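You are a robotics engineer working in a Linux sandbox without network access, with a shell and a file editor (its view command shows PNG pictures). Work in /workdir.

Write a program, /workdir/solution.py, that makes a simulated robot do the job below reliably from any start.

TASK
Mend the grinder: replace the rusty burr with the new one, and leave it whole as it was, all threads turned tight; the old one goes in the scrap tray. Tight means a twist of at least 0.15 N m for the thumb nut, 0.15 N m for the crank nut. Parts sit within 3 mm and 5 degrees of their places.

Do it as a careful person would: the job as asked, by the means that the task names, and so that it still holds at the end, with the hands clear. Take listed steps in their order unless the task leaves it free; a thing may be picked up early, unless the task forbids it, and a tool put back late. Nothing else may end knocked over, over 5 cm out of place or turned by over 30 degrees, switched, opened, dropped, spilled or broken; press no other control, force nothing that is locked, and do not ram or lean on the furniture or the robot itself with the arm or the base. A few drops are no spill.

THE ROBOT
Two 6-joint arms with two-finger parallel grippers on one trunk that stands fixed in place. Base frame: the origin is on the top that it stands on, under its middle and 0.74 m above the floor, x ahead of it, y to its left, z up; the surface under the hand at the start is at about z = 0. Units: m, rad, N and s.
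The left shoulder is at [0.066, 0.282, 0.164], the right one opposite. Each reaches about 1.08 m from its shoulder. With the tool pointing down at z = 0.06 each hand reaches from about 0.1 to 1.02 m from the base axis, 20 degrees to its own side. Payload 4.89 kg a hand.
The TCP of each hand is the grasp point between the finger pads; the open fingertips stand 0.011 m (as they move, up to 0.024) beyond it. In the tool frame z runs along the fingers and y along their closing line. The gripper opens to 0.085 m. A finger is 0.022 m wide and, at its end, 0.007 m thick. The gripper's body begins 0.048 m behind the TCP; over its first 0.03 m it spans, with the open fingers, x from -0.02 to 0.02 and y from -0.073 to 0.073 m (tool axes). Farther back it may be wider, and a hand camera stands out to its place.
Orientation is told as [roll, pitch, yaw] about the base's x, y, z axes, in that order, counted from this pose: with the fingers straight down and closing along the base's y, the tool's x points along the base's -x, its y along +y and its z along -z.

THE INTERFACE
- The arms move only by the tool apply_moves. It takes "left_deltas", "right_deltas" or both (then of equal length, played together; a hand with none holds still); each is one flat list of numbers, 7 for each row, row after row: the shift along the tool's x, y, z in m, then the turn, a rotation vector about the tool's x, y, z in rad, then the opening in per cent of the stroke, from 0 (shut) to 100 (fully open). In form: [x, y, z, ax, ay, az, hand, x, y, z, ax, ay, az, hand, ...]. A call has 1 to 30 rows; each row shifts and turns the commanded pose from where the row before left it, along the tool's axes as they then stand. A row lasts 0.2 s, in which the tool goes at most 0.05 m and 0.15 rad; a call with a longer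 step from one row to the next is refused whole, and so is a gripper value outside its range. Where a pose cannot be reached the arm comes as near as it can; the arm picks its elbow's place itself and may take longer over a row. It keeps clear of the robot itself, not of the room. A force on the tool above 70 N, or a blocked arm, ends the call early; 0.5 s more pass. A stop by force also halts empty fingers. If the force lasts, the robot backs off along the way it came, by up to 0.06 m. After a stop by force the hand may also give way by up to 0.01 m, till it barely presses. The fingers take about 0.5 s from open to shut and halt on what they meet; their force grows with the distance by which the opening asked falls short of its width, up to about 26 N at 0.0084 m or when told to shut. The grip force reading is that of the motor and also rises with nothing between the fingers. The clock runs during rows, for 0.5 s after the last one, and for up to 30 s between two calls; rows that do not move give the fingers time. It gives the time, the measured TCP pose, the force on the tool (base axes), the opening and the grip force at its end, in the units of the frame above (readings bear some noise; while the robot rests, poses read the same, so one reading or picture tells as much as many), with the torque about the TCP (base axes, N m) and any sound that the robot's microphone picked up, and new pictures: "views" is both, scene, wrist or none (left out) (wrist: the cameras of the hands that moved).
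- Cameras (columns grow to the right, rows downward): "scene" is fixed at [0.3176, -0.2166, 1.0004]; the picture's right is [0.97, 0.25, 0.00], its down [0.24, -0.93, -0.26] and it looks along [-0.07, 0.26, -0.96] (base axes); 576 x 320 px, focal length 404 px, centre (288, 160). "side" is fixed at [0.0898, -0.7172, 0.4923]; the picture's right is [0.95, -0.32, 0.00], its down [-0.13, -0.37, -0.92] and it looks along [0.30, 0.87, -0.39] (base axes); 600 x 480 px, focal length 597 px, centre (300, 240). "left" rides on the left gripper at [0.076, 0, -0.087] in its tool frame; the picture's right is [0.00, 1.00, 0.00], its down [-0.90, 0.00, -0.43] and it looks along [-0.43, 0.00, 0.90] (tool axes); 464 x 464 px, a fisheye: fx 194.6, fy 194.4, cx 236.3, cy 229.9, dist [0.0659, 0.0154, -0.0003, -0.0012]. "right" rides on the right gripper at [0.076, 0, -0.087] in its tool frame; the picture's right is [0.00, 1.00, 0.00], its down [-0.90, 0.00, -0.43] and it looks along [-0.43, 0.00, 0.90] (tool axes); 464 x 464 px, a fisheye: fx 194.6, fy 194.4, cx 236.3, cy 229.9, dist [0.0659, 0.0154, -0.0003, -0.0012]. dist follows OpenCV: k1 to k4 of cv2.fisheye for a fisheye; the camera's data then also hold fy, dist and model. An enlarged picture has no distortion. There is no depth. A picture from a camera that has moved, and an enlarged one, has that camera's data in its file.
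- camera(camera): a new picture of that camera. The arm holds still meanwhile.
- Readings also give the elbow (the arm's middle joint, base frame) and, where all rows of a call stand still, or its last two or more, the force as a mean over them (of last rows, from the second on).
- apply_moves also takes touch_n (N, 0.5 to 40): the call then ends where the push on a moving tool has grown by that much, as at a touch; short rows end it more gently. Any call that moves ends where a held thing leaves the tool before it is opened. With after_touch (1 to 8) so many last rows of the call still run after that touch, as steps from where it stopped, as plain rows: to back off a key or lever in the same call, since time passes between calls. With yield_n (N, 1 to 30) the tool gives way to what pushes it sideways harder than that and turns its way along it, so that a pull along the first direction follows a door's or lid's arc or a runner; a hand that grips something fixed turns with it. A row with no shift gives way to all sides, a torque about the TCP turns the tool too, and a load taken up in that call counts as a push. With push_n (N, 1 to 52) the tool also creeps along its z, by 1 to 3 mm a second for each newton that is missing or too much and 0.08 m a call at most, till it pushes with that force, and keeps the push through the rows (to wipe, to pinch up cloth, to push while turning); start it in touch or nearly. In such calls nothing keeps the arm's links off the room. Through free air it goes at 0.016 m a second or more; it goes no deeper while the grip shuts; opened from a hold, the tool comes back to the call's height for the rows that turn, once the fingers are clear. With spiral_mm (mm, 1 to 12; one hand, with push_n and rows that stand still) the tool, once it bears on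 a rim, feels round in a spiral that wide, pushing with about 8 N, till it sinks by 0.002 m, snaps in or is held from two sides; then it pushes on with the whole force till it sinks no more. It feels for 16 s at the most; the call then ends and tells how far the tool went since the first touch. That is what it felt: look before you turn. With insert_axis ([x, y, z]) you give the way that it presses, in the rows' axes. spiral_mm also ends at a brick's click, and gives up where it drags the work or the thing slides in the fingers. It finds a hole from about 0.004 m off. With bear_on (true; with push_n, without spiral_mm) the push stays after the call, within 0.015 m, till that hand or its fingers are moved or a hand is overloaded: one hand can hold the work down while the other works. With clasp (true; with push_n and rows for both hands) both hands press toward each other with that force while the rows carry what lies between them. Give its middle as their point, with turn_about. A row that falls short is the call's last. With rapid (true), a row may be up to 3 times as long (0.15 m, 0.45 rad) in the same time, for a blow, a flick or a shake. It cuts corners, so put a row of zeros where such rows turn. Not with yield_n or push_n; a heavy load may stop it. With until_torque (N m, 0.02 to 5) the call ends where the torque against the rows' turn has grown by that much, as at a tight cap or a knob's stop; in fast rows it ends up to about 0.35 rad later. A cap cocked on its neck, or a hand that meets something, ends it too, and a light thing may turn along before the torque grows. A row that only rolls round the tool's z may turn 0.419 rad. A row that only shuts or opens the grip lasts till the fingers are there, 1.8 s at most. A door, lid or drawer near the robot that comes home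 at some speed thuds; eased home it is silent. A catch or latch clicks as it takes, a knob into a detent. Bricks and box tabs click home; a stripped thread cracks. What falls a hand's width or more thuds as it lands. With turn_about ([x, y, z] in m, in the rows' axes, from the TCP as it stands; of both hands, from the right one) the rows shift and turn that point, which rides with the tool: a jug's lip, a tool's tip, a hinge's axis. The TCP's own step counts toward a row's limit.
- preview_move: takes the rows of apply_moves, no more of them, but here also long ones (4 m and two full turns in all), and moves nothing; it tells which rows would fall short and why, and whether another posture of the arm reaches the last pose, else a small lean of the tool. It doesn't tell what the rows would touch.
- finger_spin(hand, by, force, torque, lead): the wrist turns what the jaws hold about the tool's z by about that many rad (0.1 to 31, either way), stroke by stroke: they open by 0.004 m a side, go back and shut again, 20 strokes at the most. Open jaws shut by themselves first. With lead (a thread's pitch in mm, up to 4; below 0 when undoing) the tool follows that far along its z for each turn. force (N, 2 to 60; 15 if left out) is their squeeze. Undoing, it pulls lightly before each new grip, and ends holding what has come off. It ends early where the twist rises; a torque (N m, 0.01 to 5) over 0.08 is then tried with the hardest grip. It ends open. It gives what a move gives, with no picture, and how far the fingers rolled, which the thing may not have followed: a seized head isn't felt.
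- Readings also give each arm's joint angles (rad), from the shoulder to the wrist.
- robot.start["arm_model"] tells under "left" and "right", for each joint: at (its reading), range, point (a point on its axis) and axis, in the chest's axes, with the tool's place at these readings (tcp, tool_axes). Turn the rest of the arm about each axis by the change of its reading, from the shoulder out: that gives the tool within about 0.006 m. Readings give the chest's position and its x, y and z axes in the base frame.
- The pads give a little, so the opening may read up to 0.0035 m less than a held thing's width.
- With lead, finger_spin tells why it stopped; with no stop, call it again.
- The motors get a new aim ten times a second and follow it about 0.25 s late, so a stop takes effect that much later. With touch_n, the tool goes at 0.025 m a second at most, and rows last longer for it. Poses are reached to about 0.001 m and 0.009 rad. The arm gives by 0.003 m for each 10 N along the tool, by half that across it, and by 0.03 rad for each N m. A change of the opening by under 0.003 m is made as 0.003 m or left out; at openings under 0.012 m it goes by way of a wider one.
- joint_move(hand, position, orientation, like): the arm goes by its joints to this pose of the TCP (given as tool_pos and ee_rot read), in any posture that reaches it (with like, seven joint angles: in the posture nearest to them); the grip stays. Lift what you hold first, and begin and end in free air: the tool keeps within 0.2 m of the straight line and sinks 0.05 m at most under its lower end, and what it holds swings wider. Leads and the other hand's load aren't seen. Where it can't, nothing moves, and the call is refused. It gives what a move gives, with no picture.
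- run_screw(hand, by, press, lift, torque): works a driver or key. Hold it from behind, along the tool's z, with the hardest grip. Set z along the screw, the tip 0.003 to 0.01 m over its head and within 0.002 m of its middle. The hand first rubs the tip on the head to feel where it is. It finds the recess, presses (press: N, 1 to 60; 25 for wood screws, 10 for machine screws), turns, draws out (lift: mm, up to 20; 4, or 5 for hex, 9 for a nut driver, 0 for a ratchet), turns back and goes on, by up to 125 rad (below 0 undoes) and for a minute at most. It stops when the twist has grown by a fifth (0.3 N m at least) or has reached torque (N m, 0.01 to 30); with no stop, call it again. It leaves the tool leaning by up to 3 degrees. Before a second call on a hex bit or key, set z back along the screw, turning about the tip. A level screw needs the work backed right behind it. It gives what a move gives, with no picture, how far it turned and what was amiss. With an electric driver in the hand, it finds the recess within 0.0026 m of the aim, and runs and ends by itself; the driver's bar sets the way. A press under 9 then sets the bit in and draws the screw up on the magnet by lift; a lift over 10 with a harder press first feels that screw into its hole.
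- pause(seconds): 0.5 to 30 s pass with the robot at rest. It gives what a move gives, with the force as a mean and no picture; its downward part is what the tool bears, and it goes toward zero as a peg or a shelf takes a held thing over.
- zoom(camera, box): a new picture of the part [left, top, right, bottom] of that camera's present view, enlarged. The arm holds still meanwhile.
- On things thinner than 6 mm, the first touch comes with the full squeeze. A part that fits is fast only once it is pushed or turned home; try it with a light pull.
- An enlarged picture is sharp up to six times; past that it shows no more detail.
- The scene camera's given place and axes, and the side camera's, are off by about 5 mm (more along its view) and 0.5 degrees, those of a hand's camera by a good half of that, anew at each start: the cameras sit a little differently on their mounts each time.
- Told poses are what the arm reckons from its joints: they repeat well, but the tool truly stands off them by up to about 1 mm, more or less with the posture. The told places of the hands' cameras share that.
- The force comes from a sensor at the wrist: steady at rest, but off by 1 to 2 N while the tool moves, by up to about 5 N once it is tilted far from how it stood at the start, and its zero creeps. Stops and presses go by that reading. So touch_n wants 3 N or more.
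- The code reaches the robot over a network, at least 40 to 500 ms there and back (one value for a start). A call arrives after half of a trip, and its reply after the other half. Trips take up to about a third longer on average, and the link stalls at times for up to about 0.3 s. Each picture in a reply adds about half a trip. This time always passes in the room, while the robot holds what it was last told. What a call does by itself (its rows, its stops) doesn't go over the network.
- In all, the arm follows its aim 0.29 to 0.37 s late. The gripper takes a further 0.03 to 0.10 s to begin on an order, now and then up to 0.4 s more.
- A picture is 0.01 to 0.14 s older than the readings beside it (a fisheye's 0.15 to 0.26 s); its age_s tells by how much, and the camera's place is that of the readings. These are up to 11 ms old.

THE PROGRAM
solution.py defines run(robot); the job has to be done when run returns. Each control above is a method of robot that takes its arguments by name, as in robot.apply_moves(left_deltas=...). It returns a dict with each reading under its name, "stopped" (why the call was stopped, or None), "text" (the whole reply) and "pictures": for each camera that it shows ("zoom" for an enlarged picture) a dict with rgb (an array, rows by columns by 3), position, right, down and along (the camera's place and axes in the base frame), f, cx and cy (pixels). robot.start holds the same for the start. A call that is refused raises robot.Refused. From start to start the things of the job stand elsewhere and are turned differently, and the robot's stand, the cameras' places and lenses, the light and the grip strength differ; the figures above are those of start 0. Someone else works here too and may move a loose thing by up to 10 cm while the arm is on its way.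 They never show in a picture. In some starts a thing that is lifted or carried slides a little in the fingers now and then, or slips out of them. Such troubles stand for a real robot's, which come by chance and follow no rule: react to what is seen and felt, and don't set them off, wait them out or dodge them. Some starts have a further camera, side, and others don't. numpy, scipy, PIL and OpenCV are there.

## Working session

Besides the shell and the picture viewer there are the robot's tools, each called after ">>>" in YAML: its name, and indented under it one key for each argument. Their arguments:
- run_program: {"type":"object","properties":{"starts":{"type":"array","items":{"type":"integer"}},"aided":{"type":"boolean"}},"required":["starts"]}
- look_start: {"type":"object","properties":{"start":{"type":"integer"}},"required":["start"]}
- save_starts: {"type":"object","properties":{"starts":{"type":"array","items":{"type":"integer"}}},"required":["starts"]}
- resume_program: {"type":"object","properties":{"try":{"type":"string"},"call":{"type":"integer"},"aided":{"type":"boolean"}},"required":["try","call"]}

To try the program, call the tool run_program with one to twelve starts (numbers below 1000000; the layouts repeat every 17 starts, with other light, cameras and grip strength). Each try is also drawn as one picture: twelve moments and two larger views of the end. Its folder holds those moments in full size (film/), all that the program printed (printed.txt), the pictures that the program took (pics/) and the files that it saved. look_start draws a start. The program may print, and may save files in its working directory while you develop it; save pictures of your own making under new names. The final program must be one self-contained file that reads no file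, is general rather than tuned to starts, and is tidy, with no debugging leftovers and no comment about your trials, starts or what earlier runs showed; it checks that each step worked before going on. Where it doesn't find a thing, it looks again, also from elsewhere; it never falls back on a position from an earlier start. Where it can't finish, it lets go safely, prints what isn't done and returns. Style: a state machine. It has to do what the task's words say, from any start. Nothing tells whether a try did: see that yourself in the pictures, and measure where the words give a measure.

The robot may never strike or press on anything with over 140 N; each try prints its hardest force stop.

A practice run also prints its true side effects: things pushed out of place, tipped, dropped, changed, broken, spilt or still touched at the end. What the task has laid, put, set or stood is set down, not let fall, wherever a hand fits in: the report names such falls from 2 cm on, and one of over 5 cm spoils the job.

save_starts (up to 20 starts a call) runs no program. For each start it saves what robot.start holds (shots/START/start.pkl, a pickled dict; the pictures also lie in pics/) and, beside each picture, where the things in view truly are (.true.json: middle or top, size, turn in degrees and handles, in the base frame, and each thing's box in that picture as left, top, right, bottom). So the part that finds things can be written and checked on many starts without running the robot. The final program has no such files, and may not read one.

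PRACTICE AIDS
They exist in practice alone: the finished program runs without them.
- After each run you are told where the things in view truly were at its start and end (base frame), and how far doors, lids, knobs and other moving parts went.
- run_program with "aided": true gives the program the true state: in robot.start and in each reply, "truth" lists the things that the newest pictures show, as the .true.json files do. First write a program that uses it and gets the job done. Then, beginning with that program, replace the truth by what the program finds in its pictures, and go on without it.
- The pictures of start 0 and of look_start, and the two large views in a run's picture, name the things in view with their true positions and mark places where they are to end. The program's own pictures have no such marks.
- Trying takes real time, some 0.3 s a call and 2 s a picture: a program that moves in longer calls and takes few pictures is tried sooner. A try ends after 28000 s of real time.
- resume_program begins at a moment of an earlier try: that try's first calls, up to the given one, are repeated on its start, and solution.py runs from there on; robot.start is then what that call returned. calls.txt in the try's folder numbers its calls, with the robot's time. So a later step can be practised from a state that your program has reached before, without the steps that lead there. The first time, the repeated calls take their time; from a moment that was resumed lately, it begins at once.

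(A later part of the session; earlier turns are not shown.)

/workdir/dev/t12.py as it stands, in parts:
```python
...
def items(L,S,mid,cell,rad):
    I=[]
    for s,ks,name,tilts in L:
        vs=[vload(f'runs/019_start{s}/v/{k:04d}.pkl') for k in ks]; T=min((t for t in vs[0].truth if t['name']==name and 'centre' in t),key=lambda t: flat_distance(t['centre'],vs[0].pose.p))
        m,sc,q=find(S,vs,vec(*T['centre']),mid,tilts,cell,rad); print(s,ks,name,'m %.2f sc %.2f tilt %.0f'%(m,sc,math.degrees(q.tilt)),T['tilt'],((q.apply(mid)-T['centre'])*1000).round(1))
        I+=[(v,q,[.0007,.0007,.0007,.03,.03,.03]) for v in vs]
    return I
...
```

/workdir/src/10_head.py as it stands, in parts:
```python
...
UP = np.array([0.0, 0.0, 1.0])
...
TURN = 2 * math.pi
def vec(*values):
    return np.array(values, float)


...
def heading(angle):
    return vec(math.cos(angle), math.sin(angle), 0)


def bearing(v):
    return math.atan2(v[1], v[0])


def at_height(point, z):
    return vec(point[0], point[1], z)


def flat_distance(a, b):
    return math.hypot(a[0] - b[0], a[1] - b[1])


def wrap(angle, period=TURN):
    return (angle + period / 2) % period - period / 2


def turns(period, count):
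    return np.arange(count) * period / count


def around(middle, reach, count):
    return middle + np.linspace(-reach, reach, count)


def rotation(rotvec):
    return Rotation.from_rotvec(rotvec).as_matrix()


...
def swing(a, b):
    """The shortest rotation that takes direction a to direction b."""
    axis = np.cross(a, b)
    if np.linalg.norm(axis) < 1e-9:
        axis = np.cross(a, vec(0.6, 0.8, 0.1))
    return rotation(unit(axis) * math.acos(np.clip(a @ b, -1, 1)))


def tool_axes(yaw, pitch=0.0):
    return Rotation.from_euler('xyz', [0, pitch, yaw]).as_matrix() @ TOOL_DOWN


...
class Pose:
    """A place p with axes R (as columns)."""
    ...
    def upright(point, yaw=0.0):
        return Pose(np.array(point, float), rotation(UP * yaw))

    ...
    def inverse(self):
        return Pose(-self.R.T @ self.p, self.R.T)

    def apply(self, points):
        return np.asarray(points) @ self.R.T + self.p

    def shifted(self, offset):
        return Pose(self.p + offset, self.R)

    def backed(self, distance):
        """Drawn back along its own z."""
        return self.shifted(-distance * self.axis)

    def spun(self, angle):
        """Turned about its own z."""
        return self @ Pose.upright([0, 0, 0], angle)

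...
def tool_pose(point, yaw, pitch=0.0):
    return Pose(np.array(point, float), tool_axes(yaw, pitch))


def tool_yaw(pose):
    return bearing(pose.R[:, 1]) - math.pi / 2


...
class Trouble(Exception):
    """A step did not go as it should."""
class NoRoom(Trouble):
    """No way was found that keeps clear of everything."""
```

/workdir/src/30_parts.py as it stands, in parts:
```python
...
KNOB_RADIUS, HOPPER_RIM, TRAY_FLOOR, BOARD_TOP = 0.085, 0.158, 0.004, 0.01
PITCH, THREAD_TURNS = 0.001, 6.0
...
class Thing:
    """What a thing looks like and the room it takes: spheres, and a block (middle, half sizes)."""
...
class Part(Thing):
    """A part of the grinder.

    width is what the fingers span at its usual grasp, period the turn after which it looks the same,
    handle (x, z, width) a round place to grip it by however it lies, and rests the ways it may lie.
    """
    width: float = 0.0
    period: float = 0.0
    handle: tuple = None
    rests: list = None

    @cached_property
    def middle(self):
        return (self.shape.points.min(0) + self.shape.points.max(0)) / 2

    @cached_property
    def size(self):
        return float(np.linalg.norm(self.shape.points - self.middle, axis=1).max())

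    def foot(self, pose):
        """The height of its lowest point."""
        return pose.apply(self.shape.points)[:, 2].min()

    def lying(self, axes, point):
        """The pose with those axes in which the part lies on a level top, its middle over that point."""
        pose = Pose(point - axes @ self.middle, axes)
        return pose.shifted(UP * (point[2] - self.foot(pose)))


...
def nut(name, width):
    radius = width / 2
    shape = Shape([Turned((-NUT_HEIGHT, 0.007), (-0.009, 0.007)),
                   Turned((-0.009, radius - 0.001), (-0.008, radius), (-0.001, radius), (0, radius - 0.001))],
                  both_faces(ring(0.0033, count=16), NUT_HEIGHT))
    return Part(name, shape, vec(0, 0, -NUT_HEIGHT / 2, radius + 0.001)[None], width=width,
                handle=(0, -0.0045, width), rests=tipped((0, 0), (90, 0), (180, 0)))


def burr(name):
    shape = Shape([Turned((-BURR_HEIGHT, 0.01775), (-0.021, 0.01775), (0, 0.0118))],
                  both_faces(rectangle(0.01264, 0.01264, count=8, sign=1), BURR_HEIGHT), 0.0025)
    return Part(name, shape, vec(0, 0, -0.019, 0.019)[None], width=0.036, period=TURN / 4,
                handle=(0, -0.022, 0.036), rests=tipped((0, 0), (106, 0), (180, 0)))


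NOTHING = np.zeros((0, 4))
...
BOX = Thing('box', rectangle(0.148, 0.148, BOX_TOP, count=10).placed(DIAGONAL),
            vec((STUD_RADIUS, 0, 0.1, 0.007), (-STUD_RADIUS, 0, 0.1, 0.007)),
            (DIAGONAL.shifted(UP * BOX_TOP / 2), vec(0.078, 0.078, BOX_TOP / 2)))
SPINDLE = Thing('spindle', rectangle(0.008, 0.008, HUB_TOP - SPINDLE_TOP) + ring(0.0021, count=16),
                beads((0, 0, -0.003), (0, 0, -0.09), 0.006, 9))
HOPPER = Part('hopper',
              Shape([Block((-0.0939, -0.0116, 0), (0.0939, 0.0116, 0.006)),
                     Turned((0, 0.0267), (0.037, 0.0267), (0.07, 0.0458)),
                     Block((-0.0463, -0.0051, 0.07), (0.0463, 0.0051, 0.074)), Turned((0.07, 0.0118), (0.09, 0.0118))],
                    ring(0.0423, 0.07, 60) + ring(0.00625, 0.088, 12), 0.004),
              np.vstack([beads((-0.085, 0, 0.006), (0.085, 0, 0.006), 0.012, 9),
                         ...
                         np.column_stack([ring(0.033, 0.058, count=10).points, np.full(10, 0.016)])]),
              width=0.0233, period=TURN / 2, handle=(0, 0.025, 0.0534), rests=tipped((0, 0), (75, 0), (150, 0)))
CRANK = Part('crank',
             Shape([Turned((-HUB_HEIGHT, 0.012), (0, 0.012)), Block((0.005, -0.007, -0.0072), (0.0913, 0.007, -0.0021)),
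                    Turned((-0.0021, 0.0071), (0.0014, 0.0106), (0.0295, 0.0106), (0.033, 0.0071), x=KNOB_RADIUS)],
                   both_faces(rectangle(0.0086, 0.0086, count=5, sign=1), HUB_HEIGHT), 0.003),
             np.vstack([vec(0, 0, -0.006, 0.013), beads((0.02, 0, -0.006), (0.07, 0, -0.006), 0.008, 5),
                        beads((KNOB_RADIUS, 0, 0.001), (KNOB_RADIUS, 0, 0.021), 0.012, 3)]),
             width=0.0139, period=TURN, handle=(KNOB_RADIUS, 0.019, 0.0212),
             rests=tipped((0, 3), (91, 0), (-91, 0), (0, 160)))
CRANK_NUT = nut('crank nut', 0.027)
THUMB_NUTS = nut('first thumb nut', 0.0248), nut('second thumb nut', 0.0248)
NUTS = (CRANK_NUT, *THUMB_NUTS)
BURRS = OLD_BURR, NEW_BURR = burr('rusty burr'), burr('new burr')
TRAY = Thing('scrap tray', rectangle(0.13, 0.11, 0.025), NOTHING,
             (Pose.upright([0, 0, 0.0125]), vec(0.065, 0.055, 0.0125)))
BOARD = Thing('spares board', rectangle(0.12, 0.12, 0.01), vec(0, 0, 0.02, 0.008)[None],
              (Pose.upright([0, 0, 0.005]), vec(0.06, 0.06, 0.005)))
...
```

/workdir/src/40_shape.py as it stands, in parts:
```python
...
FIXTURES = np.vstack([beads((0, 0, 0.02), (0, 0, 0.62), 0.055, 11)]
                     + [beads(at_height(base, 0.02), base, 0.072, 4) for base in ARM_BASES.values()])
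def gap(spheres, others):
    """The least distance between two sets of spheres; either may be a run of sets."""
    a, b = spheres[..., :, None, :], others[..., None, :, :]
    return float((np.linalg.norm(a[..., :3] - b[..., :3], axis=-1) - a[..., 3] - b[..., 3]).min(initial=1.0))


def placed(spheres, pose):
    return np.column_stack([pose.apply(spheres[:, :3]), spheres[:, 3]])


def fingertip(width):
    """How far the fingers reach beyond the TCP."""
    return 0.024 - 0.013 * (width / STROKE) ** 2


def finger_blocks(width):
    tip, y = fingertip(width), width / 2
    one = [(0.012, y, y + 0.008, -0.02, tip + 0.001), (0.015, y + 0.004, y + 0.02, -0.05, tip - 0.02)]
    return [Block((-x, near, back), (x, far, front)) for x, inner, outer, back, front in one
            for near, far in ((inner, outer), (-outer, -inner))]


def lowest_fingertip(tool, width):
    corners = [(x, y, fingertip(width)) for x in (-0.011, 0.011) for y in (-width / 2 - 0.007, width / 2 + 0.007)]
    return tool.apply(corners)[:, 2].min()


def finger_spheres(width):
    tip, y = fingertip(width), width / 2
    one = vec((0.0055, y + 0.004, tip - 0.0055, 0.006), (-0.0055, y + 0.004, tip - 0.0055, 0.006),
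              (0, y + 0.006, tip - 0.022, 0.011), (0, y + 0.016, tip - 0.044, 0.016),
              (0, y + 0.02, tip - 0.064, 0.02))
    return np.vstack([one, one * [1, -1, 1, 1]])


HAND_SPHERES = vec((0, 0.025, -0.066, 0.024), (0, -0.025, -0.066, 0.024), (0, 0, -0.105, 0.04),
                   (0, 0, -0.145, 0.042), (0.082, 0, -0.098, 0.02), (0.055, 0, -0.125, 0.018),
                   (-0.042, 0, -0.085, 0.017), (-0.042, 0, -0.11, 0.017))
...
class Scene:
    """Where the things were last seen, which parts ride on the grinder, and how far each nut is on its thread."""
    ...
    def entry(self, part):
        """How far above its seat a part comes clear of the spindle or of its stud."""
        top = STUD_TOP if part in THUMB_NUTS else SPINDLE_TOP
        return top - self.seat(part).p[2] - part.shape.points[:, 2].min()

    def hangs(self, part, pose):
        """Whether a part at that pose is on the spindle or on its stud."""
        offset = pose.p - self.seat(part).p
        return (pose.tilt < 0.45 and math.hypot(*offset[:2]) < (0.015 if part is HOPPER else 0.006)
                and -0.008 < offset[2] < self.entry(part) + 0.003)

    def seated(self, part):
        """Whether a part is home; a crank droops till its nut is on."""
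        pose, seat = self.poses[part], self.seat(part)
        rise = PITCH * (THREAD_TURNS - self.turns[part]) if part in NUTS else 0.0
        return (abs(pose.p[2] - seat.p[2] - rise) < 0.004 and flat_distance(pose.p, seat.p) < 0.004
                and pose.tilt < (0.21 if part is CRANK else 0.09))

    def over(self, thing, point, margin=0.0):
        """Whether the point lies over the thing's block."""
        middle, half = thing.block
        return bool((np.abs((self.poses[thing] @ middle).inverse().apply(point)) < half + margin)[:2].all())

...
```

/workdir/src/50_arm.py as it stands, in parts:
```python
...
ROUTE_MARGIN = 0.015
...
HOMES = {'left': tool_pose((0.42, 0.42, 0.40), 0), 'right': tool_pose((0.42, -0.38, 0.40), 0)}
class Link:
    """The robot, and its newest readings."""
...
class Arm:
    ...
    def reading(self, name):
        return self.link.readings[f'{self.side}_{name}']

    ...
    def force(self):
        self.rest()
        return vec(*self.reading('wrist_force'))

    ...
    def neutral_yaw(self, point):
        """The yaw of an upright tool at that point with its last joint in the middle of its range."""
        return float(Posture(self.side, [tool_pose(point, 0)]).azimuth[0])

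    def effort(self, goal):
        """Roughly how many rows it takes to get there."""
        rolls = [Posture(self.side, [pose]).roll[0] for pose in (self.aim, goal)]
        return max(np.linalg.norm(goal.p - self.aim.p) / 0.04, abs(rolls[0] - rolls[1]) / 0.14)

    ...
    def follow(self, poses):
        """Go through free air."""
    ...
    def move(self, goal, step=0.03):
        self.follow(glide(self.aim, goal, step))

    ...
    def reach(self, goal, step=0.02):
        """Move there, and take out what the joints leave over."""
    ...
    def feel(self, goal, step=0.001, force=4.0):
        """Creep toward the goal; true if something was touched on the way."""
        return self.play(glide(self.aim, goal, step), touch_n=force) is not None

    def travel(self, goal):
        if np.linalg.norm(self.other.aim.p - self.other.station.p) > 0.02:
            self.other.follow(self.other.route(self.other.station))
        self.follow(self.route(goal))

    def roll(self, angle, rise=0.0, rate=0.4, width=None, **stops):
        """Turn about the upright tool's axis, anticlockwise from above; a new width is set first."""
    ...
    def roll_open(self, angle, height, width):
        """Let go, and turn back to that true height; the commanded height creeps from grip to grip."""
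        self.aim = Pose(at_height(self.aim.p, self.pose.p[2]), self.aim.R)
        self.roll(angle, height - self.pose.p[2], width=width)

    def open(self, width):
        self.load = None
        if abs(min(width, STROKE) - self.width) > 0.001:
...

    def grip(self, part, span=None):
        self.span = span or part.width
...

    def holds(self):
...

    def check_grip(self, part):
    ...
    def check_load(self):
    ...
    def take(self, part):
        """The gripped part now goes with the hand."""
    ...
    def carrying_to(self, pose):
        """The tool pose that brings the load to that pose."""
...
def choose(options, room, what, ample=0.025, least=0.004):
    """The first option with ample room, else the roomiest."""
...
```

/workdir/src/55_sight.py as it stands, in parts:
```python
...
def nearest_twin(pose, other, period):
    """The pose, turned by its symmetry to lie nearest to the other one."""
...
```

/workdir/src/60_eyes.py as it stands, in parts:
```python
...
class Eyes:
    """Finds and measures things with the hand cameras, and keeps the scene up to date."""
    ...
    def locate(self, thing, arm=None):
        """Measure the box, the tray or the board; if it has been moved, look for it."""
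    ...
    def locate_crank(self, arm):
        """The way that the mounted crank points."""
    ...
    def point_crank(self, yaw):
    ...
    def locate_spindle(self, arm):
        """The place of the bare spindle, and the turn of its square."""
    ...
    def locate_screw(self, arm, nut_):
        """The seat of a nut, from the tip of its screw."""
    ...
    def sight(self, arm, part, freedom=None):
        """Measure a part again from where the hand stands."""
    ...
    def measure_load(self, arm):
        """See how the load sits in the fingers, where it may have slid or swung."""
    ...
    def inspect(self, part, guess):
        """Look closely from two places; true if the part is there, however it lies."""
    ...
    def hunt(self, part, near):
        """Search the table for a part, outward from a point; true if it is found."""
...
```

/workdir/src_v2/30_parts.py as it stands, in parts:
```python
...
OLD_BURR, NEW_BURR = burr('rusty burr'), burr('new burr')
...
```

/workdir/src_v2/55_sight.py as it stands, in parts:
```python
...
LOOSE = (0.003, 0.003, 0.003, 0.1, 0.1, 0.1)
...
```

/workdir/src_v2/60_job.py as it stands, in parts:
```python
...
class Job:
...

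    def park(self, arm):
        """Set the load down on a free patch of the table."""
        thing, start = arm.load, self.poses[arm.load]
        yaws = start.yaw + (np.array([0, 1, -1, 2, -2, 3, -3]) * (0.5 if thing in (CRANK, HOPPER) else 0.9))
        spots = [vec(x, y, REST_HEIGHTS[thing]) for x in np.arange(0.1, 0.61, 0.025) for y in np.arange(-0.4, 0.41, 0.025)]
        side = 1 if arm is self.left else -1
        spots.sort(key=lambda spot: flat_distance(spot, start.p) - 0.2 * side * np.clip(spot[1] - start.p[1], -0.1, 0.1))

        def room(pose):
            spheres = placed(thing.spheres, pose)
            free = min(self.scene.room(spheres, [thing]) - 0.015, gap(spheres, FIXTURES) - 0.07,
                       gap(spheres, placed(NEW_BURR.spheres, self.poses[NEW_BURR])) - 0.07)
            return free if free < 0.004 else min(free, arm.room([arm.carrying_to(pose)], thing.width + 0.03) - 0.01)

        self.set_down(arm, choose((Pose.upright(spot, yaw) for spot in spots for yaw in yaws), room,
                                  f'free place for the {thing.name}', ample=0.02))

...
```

```bash
cd /workdir && python3 - <<'E'
p='/workdir/src/30_parts.py'; s=open(p).read()
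s=s.replace("handle (x, z, width) a round place to grip it by however it lies, and rests the ways it may lie.","handle (x, lower z, upper z, width) a round stretch to grip it by, and rests the ways it may lie.")
s=s.replace("handle=(0, -0.0045, width)","handle=(0, -0.008, -0.001, width)").replace("handle=(0, -0.022, 0.036)","handle=(0, -0.029, -0.019, 0.036)")
s=s.replace("handle=(0, 0.025, 0.0534), rests=","handle=(0, 0.014, 0.034, 0.0534),\n              rests=").replace("handle=(KNOB_RADIUS, 0.019, 0.0212)","handle=(KNOB_RADIUS, 0.01, 0.028, 0.0212)")
open(p,'w').write(s)
p='/workdir/src/40_shape.py'; s=open(p).read()
s=s.replace("""    one = vec((0.0055, y + 0.004, tip - 0.0055, 0.006), (-0.0055, y + 0.004, tip - 0.0055, 0.006),
""","""    one = vec((0.008, y + 0.0035, tip - 0.003, 0.0036), (-0.008, y + 0.0035, tip - 0.003, 0.0036),
              (0.0055, y + 0.004, tip - 0.008, 0.006), (-0.0055, y + 0.004, tip - 0.008, 0.006),
""")
open(p,'w').write(s)
E
cat > src/63_grasps.py <<'E'


# ---------------------------------------------------------------- grasps: poses of the tool in a part's axes

FINGER_PLAY = 0.02
BURR_LEAN, THUMB_NUT_SWING = 0.87, 0.62
GRIP_HEIGHTS = {CRANK_NUT: 0.011, THUMB_NUTS[0]: 0.0155, THUMB_NUTS[1]: 0.0155}


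def usual_grasps(part):
    """The grasps with which a part goes on and comes off.

    At a burr the hand leans, camera on top, so that the spindle passes between the camera and the fingers.
    """
    if part in NUTS:
        return [tool_pose(UP * GRIP_HEIGHTS[part], yaw) for yaw in turns(TURN, 12)]
    if part in BURRS:
        return [tool_pose((0, 0, -0.013), yaw, BURR_LEAN).backed(0.012) for yaw in turns(TURN, 24)]
    if part is HOPPER:
        return [tool_pose((0, 0, 0.096), yaw) for yaw in (0, math.pi)]
    return [tool_pose((0.028, 0, 0.01), 0)]


def clear_of_part(part, grasp, span):
    """Whether the hand can come in to that grasp, and shut, without meeting the rest of the part."""
    points = grasp.inverse().apply(part.shape.points)
    coming = np.vstack([points + UP * back for back in np.arange(0, 0.04, 0.008)])
    return not (any(block.holds(points).any() for block in finger_blocks(span + 0.002))
                or any(block.holds(coming).any() for block in finger_blocks(span + FINGER_PLAY - 0.004))
                or gap(HAND_SPHERES, np.column_stack([points, np.zeros(len(points))])) < 0.003)


def handle_grasp(part, pose, goal, axes):
    """With the tool's axes given: the grasp that covers most of the part's handle, and how much of it.

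    The fingertips stay off the ground both where the part lies (pose) and where it is to stand (goal).
    """
    x, lower, upper, span = part.handle
    handle, tip = pose.apply(np.linspace((x, 0, lower), (x, 0, upper), 5)), fingertip(span)
    ground, options = part.foot(pose), []
    for across, depth in itertools.product(around(0, 0.008, 9), (0, 0.001, 0.002, 0.004, 0.006, 0.009, 0.013, 0.018)):
        tool = Pose(handle.mean(0) + axes @ vec(across, 0, depth - tip), axes)
        grasp = pose.inverse() @ tool
        if lowest_fingertip(tool, span) > ground + 0.001 and lowest_fingertip(goal @ grasp, span) > -0.002:
            on_pad = tool.inverse().apply(handle)
            inset = np.minimum(0.011 - np.abs(on_pad[:, 0]), tip - on_pad[:, 2])
            options.append((grasp, float(np.clip(inset / 0.005, 0, 1).mean())))
    options.sort(key=lambda option: -option[1])
    return next((option for option in options[:12] if clear_of_part(part, option[0], span)), (None, 0.0))


def righting_grasps(part, pose, tilt):
    """Grasps by which the part can be tipped about the fingers' closing line to lie at that tilt.

    Returns (grasp, the part's new axes), the best first.
    """
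    lean = bearing(pose.axis)
    found = []
    for yaw in lean + turns(TURN, 2 if math.sin(pose.tilt) > 0.15 else 12):
        toward = heading(lean if math.sin(pose.tilt) > 0.15 else yaw)
        for side in (1, -1) if tilt and pose.tilt > 2.9 else (1,):
            axes = swing(pose.axis, side * toward * math.sin(tilt) + UP * math.cos(tilt)) @ pose.R
            if tilt and part in (CRANK, HOPPER) and abs(axes[2, 0]) > 0.2:
                continue
            goal = part.lying(axes, np.zeros(3))
            for pitch in around(0, 1.3, 21):
                tool = tool_axes(yaw, pitch)
                slant = max(abs(pitch), math.acos(np.clip(-(axes @ pose.R.T @ tool)[2, 2], -1, 1)))
                grasp, cover = handle_grasp(part, pose, goal, tool) if slant < 1.35 else (None, 0.0)
                if cover > 0.3:
                    found.append((cover - 0.5 * slant, grasp, axes))
    return [option[1:] for option in sorted(found, key=lambda option: -option[0])]
E
cat > src/65_hands.py <<'E'


# ---------------------------------------------------------------- handling

SPOTS = [vec(x, y, 0) for x in np.arange(0.1, 0.61, 0.025) for y in np.arange(-0.4, 0.41, 0.025)]
KNOB_LEAN, KNOB_YAWS = -1.13, -0.96 + 0.17 * vec(0, -1, 1, -2, 2, -3, 3, -4, 4, -5, -6, -7)
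PROOF_TWIST, FIRM_TWIST = 0.18, 0.34


class Hands:
    """Plans and makes the moves that handle the parts."""

    def __init__(self, scene, arms, eyes):
        self.scene, self.poses, self.eyes = scene, scene.poses, eyes
        self.arms = self.left, self.right = arms

    # planning

    def hand_at(self, part, pose, grasp, span):
        """The tool's pose for a grasp, raised if the fingertips would meet what the part lies on."""
        tool = pose @ grasp
        if part in self.scene.mounted:
            return tool
        return tool.shifted(UP * max(0.0, part.foot(pose) + 0.001 - lowest_fingertip(tool, span)))

    def hand_on_nut(self, nut_, pose, turn=0.0):
        """The tool's pose on a mounted nut, turned that far from the middle of its stroke."""
        middle = self.left.neutral_yaw(pose.p) if nut_ is CRANK_NUT else self.scene.seat(nut_).yaw + math.pi
        return tool_pose(pose.p + UP * GRIP_HEIGHTS[nut_], middle + turn)

    def pick_room(self, arm, part, pose, grasp, span):
        tool = self.hand_at(part, pose, grasp, span)
        return arm.room([tool, tool.backed(0.04), tool.shifted(UP * 0.03)], span + FINGER_PLAY, [part])

    def work_room(self, arm, part, grasp, pose):
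        """The clearance for a hand that puts a part on at that pose, or takes it off there."""
        if part is CRANK_NUT:
            return 1.0 if arm is self.left else -1.0
        if part in THUMB_NUTS:
            tools = [self.hand_on_nut(part, pose, turn) for turn in around(0, THUMB_NUT_SWING, 3)]
        else:
            way = self.scene.entry(part) + 0.02 if self.scene.hangs(part, pose) else 0.04
            tools = [(pose @ grasp).shifted(UP * z) for z in np.linspace(0, way, 3)]
        return arm.room(tools, part.width + 0.012, [part, TRAY, *self.scene.mounted])

    def destinations(self, part):
        if part is OLD_BURR:
            return [part.lying(rotation(UP * yaw), at_height(self.poses[TRAY].p, TRAY_FLOOR)) for yaw in turns(TURN, 16)]
        seat = self.scene.seat(part)
        if part is CRANK:
            return [nearest_twin(seat, Pose.upright(seat.p, KNOB_YAWS[0]), TURN / 4)]
        return [seat.spun(yaw) for yaw in turns(TURN, 4 if part is NEW_BURR else 1)]

    def plan(self, part, pose, destinations, ample=0.025):
        """The arm and grasp with room to take the part at that pose and to bring it to one of the destinations."""
        def room(option):
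            arm, grasp = option
            if self.scene.hangs(part, pose):
                taking = self.work_room(arm, part, grasp, pose)
            else:
                taking = self.pick_room(arm, part, pose, grasp, part.width)
            if taking < 0 or not destinations:
                return taking
            return min(taking, max(self.work_room(arm, part, grasp, place) for place in destinations))

        options = [(arm, grasp) for arm in (self.arms[::-1] if part is OLD_BURR else self.arms)
                   for grasp in sorted(usual_grasps(part), key=lambda grasp: arm.effort(pose @ grasp))]
        return choose(options, room, f'way to grip the {part.name}', ample)

    def free_place(self, arm, part, grasp, span, axes):
        """A pose on the table with those axes, at any yaw, where the hand can leave the part and take it again."""
        start = self.poses[part].apply(part.middle)
        outward = 1 if arm is self.left else -1
        spots = sorted(SPOTS, key=lambda spot: flat_distance(spot, start) - 0.2 * np.clip(outward * (spot - start)[1], -0.1, 0.1))
        attitudes = [part.lying(rotation(UP * 0.52 * step) @ axes, np.zeros(3)) for step in (0, 1, -1, 2, -2, 3, -3, 4, -4, 6)]
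        burr_room = placed(NEW_BURR.spheres, self.poses[NEW_BURR]) if NEW_BURR in self.poses and part is not NEW_BURR else NOTHING

        def room(pose):
            spheres = placed(part.spheres, pose)
            free = min(self.scene.room(spheres, [part]) - 0.015, gap(spheres, FIXTURES) - 0.07, gap(spheres, burr_room) - 0.07)
            if free > 0.004:
                tool = (pose @ grasp).shifted(UP * 0.004)
                free = min(free, arm.room([tool, tool.backed(0.05)], span + 0.03, [part]) - 0.01)
            if free > 0.004 and pose.tilt < 0.1:
                try:
                    self.plan(part, pose, self.destinations(part), 0.008)
                except NoRoom:
                    return -1.0
            return free

        return choose((attitude.shifted(spot) for spot in spots for attitude in attitudes), room,
                      f'free place for the {part.name}', ample=0.018)

    # picking up and setting down

    def approach(self, arm, part, grasp, span, look=True):
        """Hover by the part, measure it again, and bring the open fingers round it."""
        arm.open(span + FINGER_PLAY)
        tool = self.hand_at(part, self.poses[part], grasp, span)
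        arm.travel(choose((tool.backed(back) for back in (0.04, 0.055, 0.07, 0.09, 0.12)), arm.room_to_pass,
                          f'way to the {part.name}', ample=ROUTE_MARGIN, least=0.0))
        if look:
            self.eyes.sight(arm, part)
            tool = self.hand_at(part, self.poses[part], grasp, span)
        arm.reach(tool.backed(0.024 if part in BURRS else 0.016))
        if arm.feel(tool, step=0.004, force=6):
            raise Trouble(f'the fingers met something at the {part.name}')
        arm.reach(tool)

    def lift(self, arm, part):
        """Lift the gripped part, warily while it is on the spindle or on its stud."""
        way = 0.0
        if part in self.scene.mounted:
            way = max(0.0, self.scene.seat(part).p[2] + self.scene.entry(part) - self.poses[part].p[2]) + 0.004
        arm.take(part)
        start = arm.aim
        if way and arm.feel(start.shifted(UP * way), step=0.004, force=9):
            arm.check_load()
            raise Trouble(f'the {part.name} does not come free')
        arm.move(start.shifted(UP * (way + 0.016)), 0.012)

    def pick(self, arm, part, grasp, span, look=True):
        self.approach(arm, part, grasp, span, look)
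        arm.grip(part, span)
        self.lift(arm, part)

    def lower(self, arm, pose, step):
        """Lower the load toward a pose till it bears; returns how far above that pose it has stopped."""
        arm.feel(arm.carrying_to(pose.shifted(-UP * 0.002)), step, force=5)
        arm.check_load()
        return self.poses[arm.load].p[2] - pose.p[2]

    def let_go(self, arm):
        """Open, draw back, and see how the part stands."""
        part = arm.load
        arm.open(arm.span + 0.014)
        arm.move(arm.aim.backed(0.045), 0.015)
        self.eyes.sight(arm, part, LOOSE)

    def set_down(self, arm, pose):
        part = arm.load
        arm.travel(arm.carrying_to(pose.shifted(UP * (0.03 if self.scene.over(TRAY, pose.p) else 0.018))))
        self.eyes.measure_load(arm)
        arm.reach(arm.carrying_to(pose.shifted(UP * 0.007)))
        if self.lower(arm, pose, 0.001) > 0.0045:
            self.eyes.measure_load(arm)
            if self.poses[part].p[2] - pose.p[2] > 0.006:
                self.poses[Thing('obstacle', None, part.spheres)] = pose
                raise Trouble(f'the {part.name} met something before it stood')
        self.poses[part] = pose
        self.let_go(arm)
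        self.poses[part] = Pose(at_height(self.poses[part].p, pose.p[2]), swing(self.poses[part].axis, pose.axis) @ self.poses[part].R) \
            if pose.tilt < 0.02 and self.poses[part].tilt < 0.1 and part is not CRANK else self.poses[part]

    def park(self, arm):
        """Set the load down on a free patch of the table, lying as it is held."""
        part, pose = arm.load, self.poses[arm.load]
        rest = min(part.rests, key=lambda axes: abs(math.acos(axes[2, 2]) - pose.tilt))
        tilt = 0.0 if pose.tilt < 0.7 else math.acos(rest[2, 2])
        axes = swing(pose.axis, heading(bearing(pose.axis)) * math.sin(tilt) + UP * math.cos(tilt)) @ pose.R
        self.set_down(arm, self.free_place(arm, part, arm.hold.inverse(), arm.span, axes))

    def stand_up(self, part):
        """Bring a part that lies badly to a free patch: upright if one grasp can do that, else on its side."""
        pose, span = self.poses[part], part.handle[-1]
        for tilt in (0.0, math.acos(part.rests[1][2, 2]), math.acos(part.rests[-1][2, 2])):
            options = [(arm, grasp, axes) for grasp, axes in righting_grasps(part, pose, tilt) for arm in self.arms
                       if self.pick_room(arm, part, pose, grasp, span) > 0.004]
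            for arm, grasp, axes in options[:8]:
                try:
                    place = self.free_place(arm, part, grasp, span, axes)
                except NoRoom:
                    continue
                self.pick(arm, part, grasp, span)
                self.set_down(arm, place)
                return
        raise NoRoom(f'there is no way to take up the {part.name}')

    def insert(self, arm, seat, entry):
        """Lower the load onto its seat from that height above it, feeling for the way if it catches."""
        part = arm.load
        arm.travel(arm.carrying_to(seat.shifted(UP * (entry + 0.022))))
        self.eyes.measure_load(arm)
        arm.reach(arm.carrying_to(seat.shifted(UP * (entry + 0.005))))
        twist = 0.015 if part is HOPPER else 0.05
        targets = [seat, seat]
        for size in (1, 2):
            targets += [seat.spun(side * size * twist) for side in (1, -1) if part not in NUTS]
            targets += [seat.shifted(0.001 * size * heading(turn)) for turn in turns(TURN, 6)]
        for attempt, target in enumerate(targets):
            if attempt:
                arm.rise(0.003)
                if attempt % 4 == 1:
                    self.eyes.measure_load(arm)
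                arm.reach(arm.carrying_to(target.shifted(UP * (self.poses[part].p[2] - seat.p[2]))))
            if self.lower(arm, target, 0.002) < 0.0018:
                self.scene.mounted.add(part)
                return
        raise Trouble(f'the {part.name} does not go onto its seat')

    def come_away(self, arm):
        """Get clear of things after a trouble. A load that is still in the fingers, and free, stays there."""
        part = arm.load
        if part and arm.holds():
            if self.scene.hangs(part, self.poses[part]):
                self.scene.mounted.add(part)
            try:
                return self.lift(arm, part)
            except Trouble:
                self.scene.mounted.add(part)
        arm.open(max(arm.width, arm.reading('opening') + 0.012))
        if arm.room([arm.aim], working=False) < ROUTE_MARGIN:
            arm.feel(arm.aim.backed(0.06), step=0.005, force=12)

    # the crank as a handle on the spindle

    def swing_crank(self, yaw):
        """Turn the crank to point that way, by its nut and only the way that tightens it."""
        angle = (self.poses[CRANK].yaw - yaw) % TURN
        count = math.ceil(angle / 5.4)
        self.approach_nut(self.left, CRANK_NUT, angle / count / 2)
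        for stroke in range(count):
            if stroke:
                self.left.roll(angle / count)
            self.left.grip(CRANK_NUT)
            self.left.roll(-angle / count, rate=0.25)
            self.left.open(CRANK_NUT.width + 0.01)
        self.left.rise(0.045)
        self.eyes.locate_crank(self.left)

    def knob_pose(self, yaw):
        return tool_pose(at_height(self.poses[SPINDLE].p + heading(yaw) * 0.088, 0.216), yaw + math.pi, KNOB_LEAN)

    def knob_room(self, yaw):
        """The clearance for the right hand at the knob, while the left one is at the crank nut."""
        pose = self.knob_pose(yaw)
        self.left.station = self.hand_on_nut(CRANK_NUT, self.scene.seat(CRANK_NUT))
        room = self.right.room([pose, pose.backed(0.06)], 0.045, [CRANK])
        self.left.station = HOMES['left']
        return room

    def knob_yaw(self):
        return choose(KNOB_YAWS, self.knob_room, 'way to hold the knob', ample=0.02)

    def hold_knob(self):
        """The right fingers go round the knob, so that the spindle cannot turn."""
        pose = self.knob_pose(self.poses[CRANK].yaw)
        self.right.open(0.05)
        self.right.travel(pose.backed(0.06))
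        self.right.move(pose.backed(0.03))
        if self.right.feel(pose, step=0.005, force=8):
            raise Trouble('the right fingers met something at the knob')
        self.right.open(0.027)
        self.right.station = pose

    def free_knob(self):
        self.right.open(0.05)
        self.right.move(self.right.aim.backed(0.06), 0.015)
        self.right.station = HOMES['right']

    # threads

    def approach_nut(self, arm, nut_, turn):
        """Bring the open fingers round a mounted nut, turned that far from the middle of their stroke."""
        pose = self.poses[nut_] = Pose.upright(self.poses[nut_].p)
        first = turn if nut_ is CRANK_NUT else 0.0
        self.approach(arm, nut_, pose.inverse() @ self.hand_on_nut(nut_, pose, first), nut_.width)
        if first != turn:
            arm.roll(turn, width=nut_.width + 0.008)

    def nut_height(self, nut_):
        return self.scene.seat(nut_).p[2] + PITCH * np.clip(THREAD_TURNS - self.scene.turns[nut_], 0, THREAD_TURNS)

    def stroke(self, arm, nut_, angle, rate=0.4, **stops):
        """Grip the nut and turn it anticlockwise, following its thread; returns how far, and whether it resisted."""
        start, before = arm.aim, self.nut_height(nut_)
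        self.scene.turns[nut_] -= angle / TURN
        rise = self.nut_height(nut_) - before
        if stops:
            arm.grip(nut_)
            arm.rest()
        arm.span = nut_.width
        resisted = arm.roll(angle, rise, rate, None if stops else 0.0, **stops) is not None
        done = wrap(tool_yaw(arm.aim) - tool_yaw(start) - angle / 2) + angle / 2
        self.scene.turns[nut_] += (angle - done) / TURN
        self.poses[nut_] = Pose.upright(at_height(self.poses[nut_].p, self.nut_height(nut_)))
        arm.check_grip(nut_)
        return done, resisted

    def turn_back(self, arm, nut_, angle):
        arm.roll_open(-angle, self.nut_height(nut_) + GRIP_HEIGHTS[nut_], nut_.width + 0.008)

    def comes_free(self, arm):
        """Pull lightly on the gripped nut; if the thread still holds it, go back."""
        start, before = arm.aim, arm.force()[2]
        for rise, limit in ((0.003, 3.0), (0.007, 2.0)):
            arm.move(start.shifted(UP * rise), 0.001)
            if before - arm.force()[2] > limit:
                arm.move(start, 0.002)
                return False
        return True

    def unscrew(self, arm, nut_):
        """Turn a nut off stroke by stroke, and lift it away."""
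        span = 5.6 if nut_ is CRANK_NUT else 2 * THUMB_NUT_SWING
        self.approach_nut(arm, nut_, -span / 2)
        due = -0.3
        while self.scene.turns[nut_] > -7:
            done, _ = self.stroke(arm, nut_, span)
            if self.scene.turns[nut_] <= due:
                if self.comes_free(arm):
                    self.scene.turns[nut_] = 0.0
                    self.poses[nut_] = Pose.upright(arm.pose.p - UP * GRIP_HEIGHTS[nut_])
                    self.lift(arm, nut_)
                    return arm.roll(-span / 2) if nut_ in THUMB_NUTS else None
                due = self.scene.turns[nut_] - 0.7
            self.turn_back(arm, nut_, done)
        raise Trouble(f'the {nut_.name} does not come off')

    def start_nut(self, arm, seat):
        """Put the held nut onto the start of its thread, and take a fresh grip for the first stroke."""
        nut_ = arm.load
        first = 2.8 if nut_ is CRANK_NUT else 0.0
        held = Pose.upright(seat.p + UP * PITCH * THREAD_TURNS, self.poses[nut_].yaw)
        self.insert(arm, held.spun(tool_yaw(self.hand_on_nut(nut_, seat, first)) - tool_yaw(arm.aim)), 0.006)
        arm.load, self.scene.turns[nut_] = None, 0.0
        if nut_ in THUMB_NUTS:
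            self.turn_back(arm, nut_, -THUMB_NUT_SWING)

    def screw_tight(self, arm, nut_):
        """Run a nut down, then give it firm strokes till it has resisted the proof twist three times."""
        span = 5.6 if nut_ is CRANK_NUT else 2 * THUMB_NUT_SWING
        while (to_go := (THREAD_TURNS - 0.3 - self.scene.turns[nut_]) * TURN) > 0.1:
            done, resisted = self.stroke(arm, nut_, -min(span, to_go), until_torque=FIRM_TWIST)
            self.turn_back(arm, nut_, done)
            if resisted:
                break
        proofs = 0
        for _ in range(20):
            self.turn_back(arm, nut_, self.stroke(arm, nut_, -0.7, 0.08, until_torque=FIRM_TWIST)[0])
            done, resisted = self.stroke(arm, nut_, -0.4, 0.06, until_torque=PROOF_TWIST)
            proofs += resisted
            if proofs == 3:
                return
            self.turn_back(arm, nut_, done)
        raise Trouble(f'the {nut_.name} does not grow tight')
E
cat > src/70_job.py <<'E'


# ---------------------------------------------------------------- the job

class State(Enum):
    SURVEY = auto()
    CALIBRATE = auto()
    PLAN = auto()
    UNDO_CRANK_NUT = auto()
    UNDO_THUMB_NUT = auto()
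    LIFT_OFF = auto()
    SCRAP_OLD_BURR = auto()
    PUT_ON = auto()
    FIT_THUMB_NUT = auto()
    FIT_CRANK_NUT = auto()
    FINAL_CHECK = auto()
    RECOVER = auto()
    SEARCH = auto()
    STAND_UP = auto()
    GIVE_UP = auto()
    DONE = auto()


TAKING_OFF = {CRANK_NUT: State.UNDO_CRANK_NUT, CRANK: State.LIFT_OFF, THUMB_NUTS[0]: State.UNDO_THUMB_NUT,
              THUMB_NUTS[1]: State.UNDO_THUMB_NUT, HOPPER: State.LIFT_OFF, NEW_BURR: State.LIFT_OFF}
PUTTING_ON = {NEW_BURR: State.PUT_ON, HOPPER: State.PUT_ON, THUMB_NUTS[0]: State.FIT_THUMB_NUT,
              THUMB_NUTS[1]: State.FIT_THUMB_NUT, CRANK: State.PUT_ON, CRANK_NUT: State.FIT_CRANK_NUT}
HELD_DOWN_BY = {CRANK: {CRANK_NUT}, HOPPER: {CRANK, *NUTS}, OLD_BURR: {HOPPER, CRANK, *NUTS}, NEW_BURR: {HOPPER, CRANK, *NUTS}}
MOST_TROUBLES, MOST_TROUBLES_IN_A_ROW, MOST_REGRASPS = 24, 6, 10


class Job:
    """The state machine. Each state's method does its step, checks it and returns the next state."""

    def __init__(self, robot):
        self.link, self.scene = Link(robot), Scene()
        self.poses, self.mounted = self.scene.poses, self.scene.mounted
        self.arms = self.left, self.right = [Arm(self.link, self.scene, side) for side in ('left', 'right')]
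        self.left.other, self.right.other = self.right, self.left
        self.eyes = Eyes(self.scene, self.arms)
        self.hands = Hands(self.scene, self.arms, self.eyes)
        self.state, self.part = State.SURVEY, None
        self.crank_turn = None      # how the crank pointed at first, from the box's bar
        self.lost = {}              # parts to look for, with their last known poses
        self.fallen = set()         # parts that have to be stood up in a free place
        self.askew = set()          # mounted parts that have to come off again
        self.out_of_reach = set()   # parts that cannot be got at while the hopper is on
        self.tight = set()
        self.troubles = []
        self.regrasps = 0

    def run(self):
        while self.state is not State.DONE:
            self.step()

    def step(self):
        try:
            self.state = getattr(self, self.state.name.lower())()
        except Trouble as trouble:
            print(f'{self.state.name}: {trouble}')
            self.troubles.append(self.part)
            spent = len(self.troubles) >= MOST_TROUBLES or self.troubles.count(self.part) >= MOST_TROUBLES_IN_A_ROW
            self.state = State.GIVE_UP if spent else State.RECOVER

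    # getting to know the table

    def survey(self):
        self.eyes.survey()
        self.eyes.locate_crank(self.left)
        return State.CALIBRATE

    def calibrate(self):
        for arm in (self.right, self.left):
            self.eyes.calibrate(arm)
        self.eyes.locate_crank(self.left)
        self.eyes.locate(BOARD)
        self.crank_turn = self.poses[CRANK].yaw - self.poses[BOX].yaw
        self.lost[NEW_BURR] = NEW_BURR.lying(np.eye(3), at_height(self.poses[BOARD].p, BOARD_TOP))
        return State.PLAN

    def plan(self):
        """Choose the next step, and the part that it is for, from how things stand."""
        if HOPPER not in self.mounted:
            self.out_of_reach.clear()
        must_go = self.askew | ({OLD_BURR} & self.mounted) | ({HOPPER} if self.out_of_reach else set())
        must_go = must_go.union(*(HELD_DOWN_BY.get(part, ()) for part in must_go)) & self.mounted
        steps = [(State.SEARCH, part) for part in self.lost if part not in self.out_of_reach]
        steps += [(State.STAND_UP, part) for part in self.fallen - self.out_of_reach]
        steps += [(state, part) for part, state in TAKING_OFF.items() if part in must_go]
        steps += [(State.SCRAP_OLD_BURR, OLD_BURR)] * (not self.scrapped())
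        steps += [(state, part) for part, state in PUTTING_ON.items() if not self.fitted(part)]
        state, self.part = steps[0] if steps else (State.FINAL_CHECK, None)
        return state

    def scrapped(self):
        pose = self.poses.get(OLD_BURR)
        return (pose is not None and OLD_BURR.foot(pose) < TRAY_FLOOR + 0.008
                and self.scene.over(TRAY, pose.apply(OLD_BURR.middle), -0.012))

    def fitted(self, part):
        return part in self.mounted and part not in self.askew and (part in self.tight or part not in NUTS)

    # taking apart

    def undo_crank_nut(self):
        self.eyes.locate_crank(self.left)
        self.tight.discard(CRANK_NUT)
        self.secure_crank()
        self.hands.unscrew(self.left, CRANK_NUT)
        self.hands.free_knob()
        return self.put_aside(self.left)

    def undo_thumb_nut(self):
        arm, _ = self.hands.plan(self.part, self.poses[self.part], [])
        self.eyes.locate(BOX, arm)
        self.tight.discard(self.part)
        self.hands.unscrew(arm, self.part)
        return self.put_aside(arm)

    def lift_off(self):
        return self.put_aside(self.take_from_spindle([]))

    def scrap_old_burr(self):
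        self.eyes.locate(TRAY)
        places = self.hands.destinations(OLD_BURR)
        arm = self.take_from_spindle(places) if OLD_BURR in self.mounted else self.fetch(*self.prepare())
        places.sort(key=lambda place: arm.effort(arm.carrying_to(place)))
        self.hands.set_down(arm, choose(places, lambda place: self.hands.work_room(arm, OLD_BURR, arm.hold.inverse(), place),
                                        'way to the tray'))
        return State.PLAN

    def take_from_spindle(self, destinations):
        part = self.part
        arm, _ = self.hands.plan(part, self.poses[part], destinations)
        if part in BURRS:
            self.eyes.locate_spindle(arm)
            self.poses[part] = Pose.upright(at_height(self.poses[SPINDLE].p, self.poses[part].p[2]), self.poses[SPINDLE].yaw)
        else:
            self.eyes.locate(BOX, arm)
        arm, grasp = self.hands.plan(part, self.poses[part], destinations)
        self.hands.pick(arm, part, grasp, part.width, look=part not in BURRS)
        return arm

    def put_aside(self, arm):
        self.askew.discard(self.part)
        self.hands.park(arm)
        return State.PLAN

    def secure_crank(self):
        """Have the right hand hold the knob, after swinging the crank round to it if need be."""
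        yaw = self.hands.knob_yaw()
        if abs(wrap(self.poses[CRANK].yaw - yaw)) > 0.25 or self.hands.knob_room(self.poses[CRANK].yaw) < 0.002:
            if CRANK_NUT not in self.mounted:
                self.askew.add(CRANK)
                raise Trouble('the crank points where its knob cannot be held')
            self.hands.swing_crank(yaw)
        self.hands.hold_knob()

    # putting together

    def prepare(self):
        """The arm and grasp for a loose part; one that cannot be gripped where it lies is moved first."""
        part = self.part
        if part in BURRS and not self.eyes.inspect(part, self.poses[part]):
            raise Trouble(f'the {part.name} is not where it was')
        try:
            return self.hands.plan(part, self.poses[part], self.hands.destinations(part))
        except NoRoom:
            self.fallen.add(part)
            raise

    def fetch(self, arm, grasp):
        self.hands.pick(arm, self.part, grasp, self.part.width)
        return arm

    def put_on(self):
        """The new burr, the hopper or the crank goes down over the spindle."""
        part = self.part
        self.eyes.locate_spindle(self.left)
        arm, grasp = self.prepare()
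        if arm is self.right:
            self.eyes.locate_spindle(arm)
        seat = max(self.hands.destinations(part), key=lambda seat: self.hands.work_room(arm, part, grasp, seat))
        self.hands.insert(self.fetch(arm, grasp), seat, self.scene.entry(part))
        if part is CRANK:
            turn = wrap(self.hands.knob_yaw() - seat.yaw)
            if abs(turn) > 0.15:
                arm.follow([arm.carrying_to(self.poses[CRANK].spun(turn * share)) for share in np.linspace(0.1, 1, 10)])
            self.eyes.point_crank(self.poses[CRANK].yaw)
        return self.check_seat(arm)

    def fit_thumb_nut(self):
        self.eyes.locate(BOX)
        arm = self.bring_nut()
        self.hands.screw_tight(arm, self.part)
        return self.check_seat(arm)

    def fit_crank_nut(self):
        self.eyes.locate_crank(self.left)
        if CRANK_NUT not in self.mounted:
            self.prepare()
        self.secure_crank()
        self.hands.screw_tight(self.bring_nut(), CRANK_NUT)
        state = self.check_seat(self.left)
        self.hands.free_knob()
        return state

    def bring_nut(self):
        """End with the fingers round the nut on its screw, ready for a stroke; returns the arm."""
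        nut_ = self.part
        if nut_ in self.mounted:
            arm, _ = self.hands.plan(nut_, self.poses[nut_], [])
            self.hands.approach_nut(arm, nut_, 2.8 if nut_ is CRANK_NUT else THUMB_NUT_SWING)
        else:
            arm, grasp = self.prepare()
            seat = self.eyes.locate_screw(arm, nut_)
            self.hands.start_nut(self.fetch(arm, grasp), seat)
        return arm

    def check_seat(self, arm):
        part = self.part
        if part in NUTS:
            self.tight.add(part)
        self.hands.let_go(arm, part)
        if not self.scene.seated(part):
            raise Trouble(f'the {part.name} does not seem to be home')
        return State.PLAN

    def final_check(self):
        """Turn the crank back to where it pointed, see that all is in place, and take the hands away."""
        self.eyes.locate_crank(self.left)
        for _ in range(3):
            if abs(wrap(self.poses[BOX].yaw + self.crank_turn - self.poses[CRANK].yaw)) > 0.06:
                self.hands.swing_crank(self.poses[BOX].yaw + self.crank_turn)
        self.eyes.locate(TRAY)
        self.part = OLD_BURR
        if not (self.eyes.inspect(OLD_BURR, self.poses[OLD_BURR]) and self.scrapped()):
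            raise Trouble('the rusty burr is not seen in the tray')
        for arm in self.arms:
            arm.travel(arm.station)
        print('The grinder is mended.')
        return State.DONE

    # when something has gone wrong

    def come_away(self):
        for arm in self.arms:
            self.hands.come_away(arm)
            arm.station = HOMES[arm.side]

    def recover(self):
        """Get clear, set down what is still held, and else look for the part that was being worked on."""
        self.come_away()
        if self.crank_turn is None:
            return State.SURVEY
        holder = next((arm for arm in self.arms if arm.load), None)
        if holder:
            self.hands.park(holder)
        elif self.part in self.poses:
            self.lost[self.part] = self.poses[self.part]
            if self.part not in self.mounted:
                del self.poses[self.part]
        self.eyes.locate(BOX)
        if holder:
            self.take_stock(self.part)
        return State.PLAN

    def search(self):
        part = self.part
        last, seat = self.poses.get(part, self.lost[part]), self.scene.seat(part)
        guesses = [last] if part.foot(last) < 0.03 or part in self.mounted else []
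        if flat_distance(last.p, seat.p) < 0.04 and part not in self.mounted:
            guesses.append(nearest_twin(seat, last, part.period))
        if any(self.eyes.inspect(part, guess) for guess in guesses) or self.eyes.hunt(part, last.apply(part.middle)):
            del self.lost[part]
            self.take_stock(part)
        elif HOPPER in self.mounted and part in NUTS:
            self.mounted.discard(part)
            self.poses.pop(part, None)
            self.out_of_reach.add(part)
        else:
            raise Trouble(f'the {part.name} is nowhere to be seen')
        return State.PLAN

    def take_stock(self, part):
        """Note what has to be done about a part, from the pose that it was last seen in."""
        pose = self.poses[part]
        self.askew.discard(part)
        if self.scene.hangs(part, pose):
            self.mounted.add(part)
            self.fallen.discard(part)
            if part in NUTS and part not in self.tight:
                self.scene.turns[part] = np.clip(THREAD_TURNS - (pose.p[2] - self.scene.seat(part).p[2]) / PITCH, 0, THREAD_TURNS)
            if not self.scene.seated(part) or self.troubles.count(part) >= 3:
                self.askew.add(part)
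        else:
            self.mounted.discard(part)
            self.tight.discard(part)
            if (pose.tilt > 0.55 or part.foot(pose) > 0.03) and not (part is OLD_BURR and self.scrapped()):
                self.fallen.add(part)

    def stand_up(self):
        part = self.part
        self.regrasps += 1
        if self.regrasps > MOST_REGRASPS:
            return State.GIVE_UP
        try:
            self.hands.stand_up(part)
        except NoRoom:
            if HOPPER not in self.mounted or any(arm.load for arm in self.arms):
                raise
            self.out_of_reach.add(part)
            self.lost[part] = self.poses[part]
            return State.PLAN
        self.fallen.discard(part)
        if self.poses[part].tilt > 0.1:
            self.lost[part] = self.poses.pop(part)
        return State.PLAN

    def give_up(self):
        """Set down what is held, take the hands away and say what is left to do."""
        try:
            self.come_away()
            for arm in self.arms:
                if arm.load:
                    self.hands.park(arm)
            for arm in self.arms:
                arm.travel(arm.station)
        except Trouble as trouble:
            print(f'GIVE_UP: {trouble}')
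            for arm in self.arms:
                if arm.load:
                    self.hands.lay_down(arm)
        left = ['the rusty burr is not in the scrap tray'] * (not self.scrapped())
        left += [f'the {part.name} is not fitted' for part in PUTTING_ON if not self.fitted(part)]
        print('Not done: ' + '; '.join(left or ['the final check']))
        return State.DONE


def run(robot):
    Job(robot).run()
E
python3 - <<'E'
p='/workdir/src/65_hands.py'; s=open(p).read()
s=s.replace('''    def let_go(self, arm):
        """Open, draw back, and see how the part stands."""
        part = arm.load
''','''    def let_go(self, arm, part):
        """Open, draw back, and see how the part stands."""
''')
a=s.index("        self.let_go(arm)\n"); b=s.index("    def park(")
s=s[:a]+'''        self.let_go(arm, part)
        seen = self.poses[part]
        if pose.tilt < 0.02 and seen.tilt < 0.1 and part is not CRANK:
            self.poses[part] = Pose.upright(at_height(seen.p, pose.p[2]), seen.yaw)

    def lay_down(self, arm):
        """As a last resort: straight down till the load bears, and let go."""
        try:
            arm.feel(Pose(at_height(arm.aim.p, 0.02), arm.aim.R), step=0.005, force=6)
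            arm.open(arm.span + 0.014)
            arm.move(arm.aim.backed(0.06))
        except Trouble as trouble:
            print(f'Letting go: {trouble}')

'''+s[b:]
open(p,'w').write(s)
E
cat src/*.py > tmp/s.py; python3 -c "import sys; sys.path.insert(0,'tmp'); import s"; wc -l tmp/s.py
```

```text
2065 tmp/s.py
```

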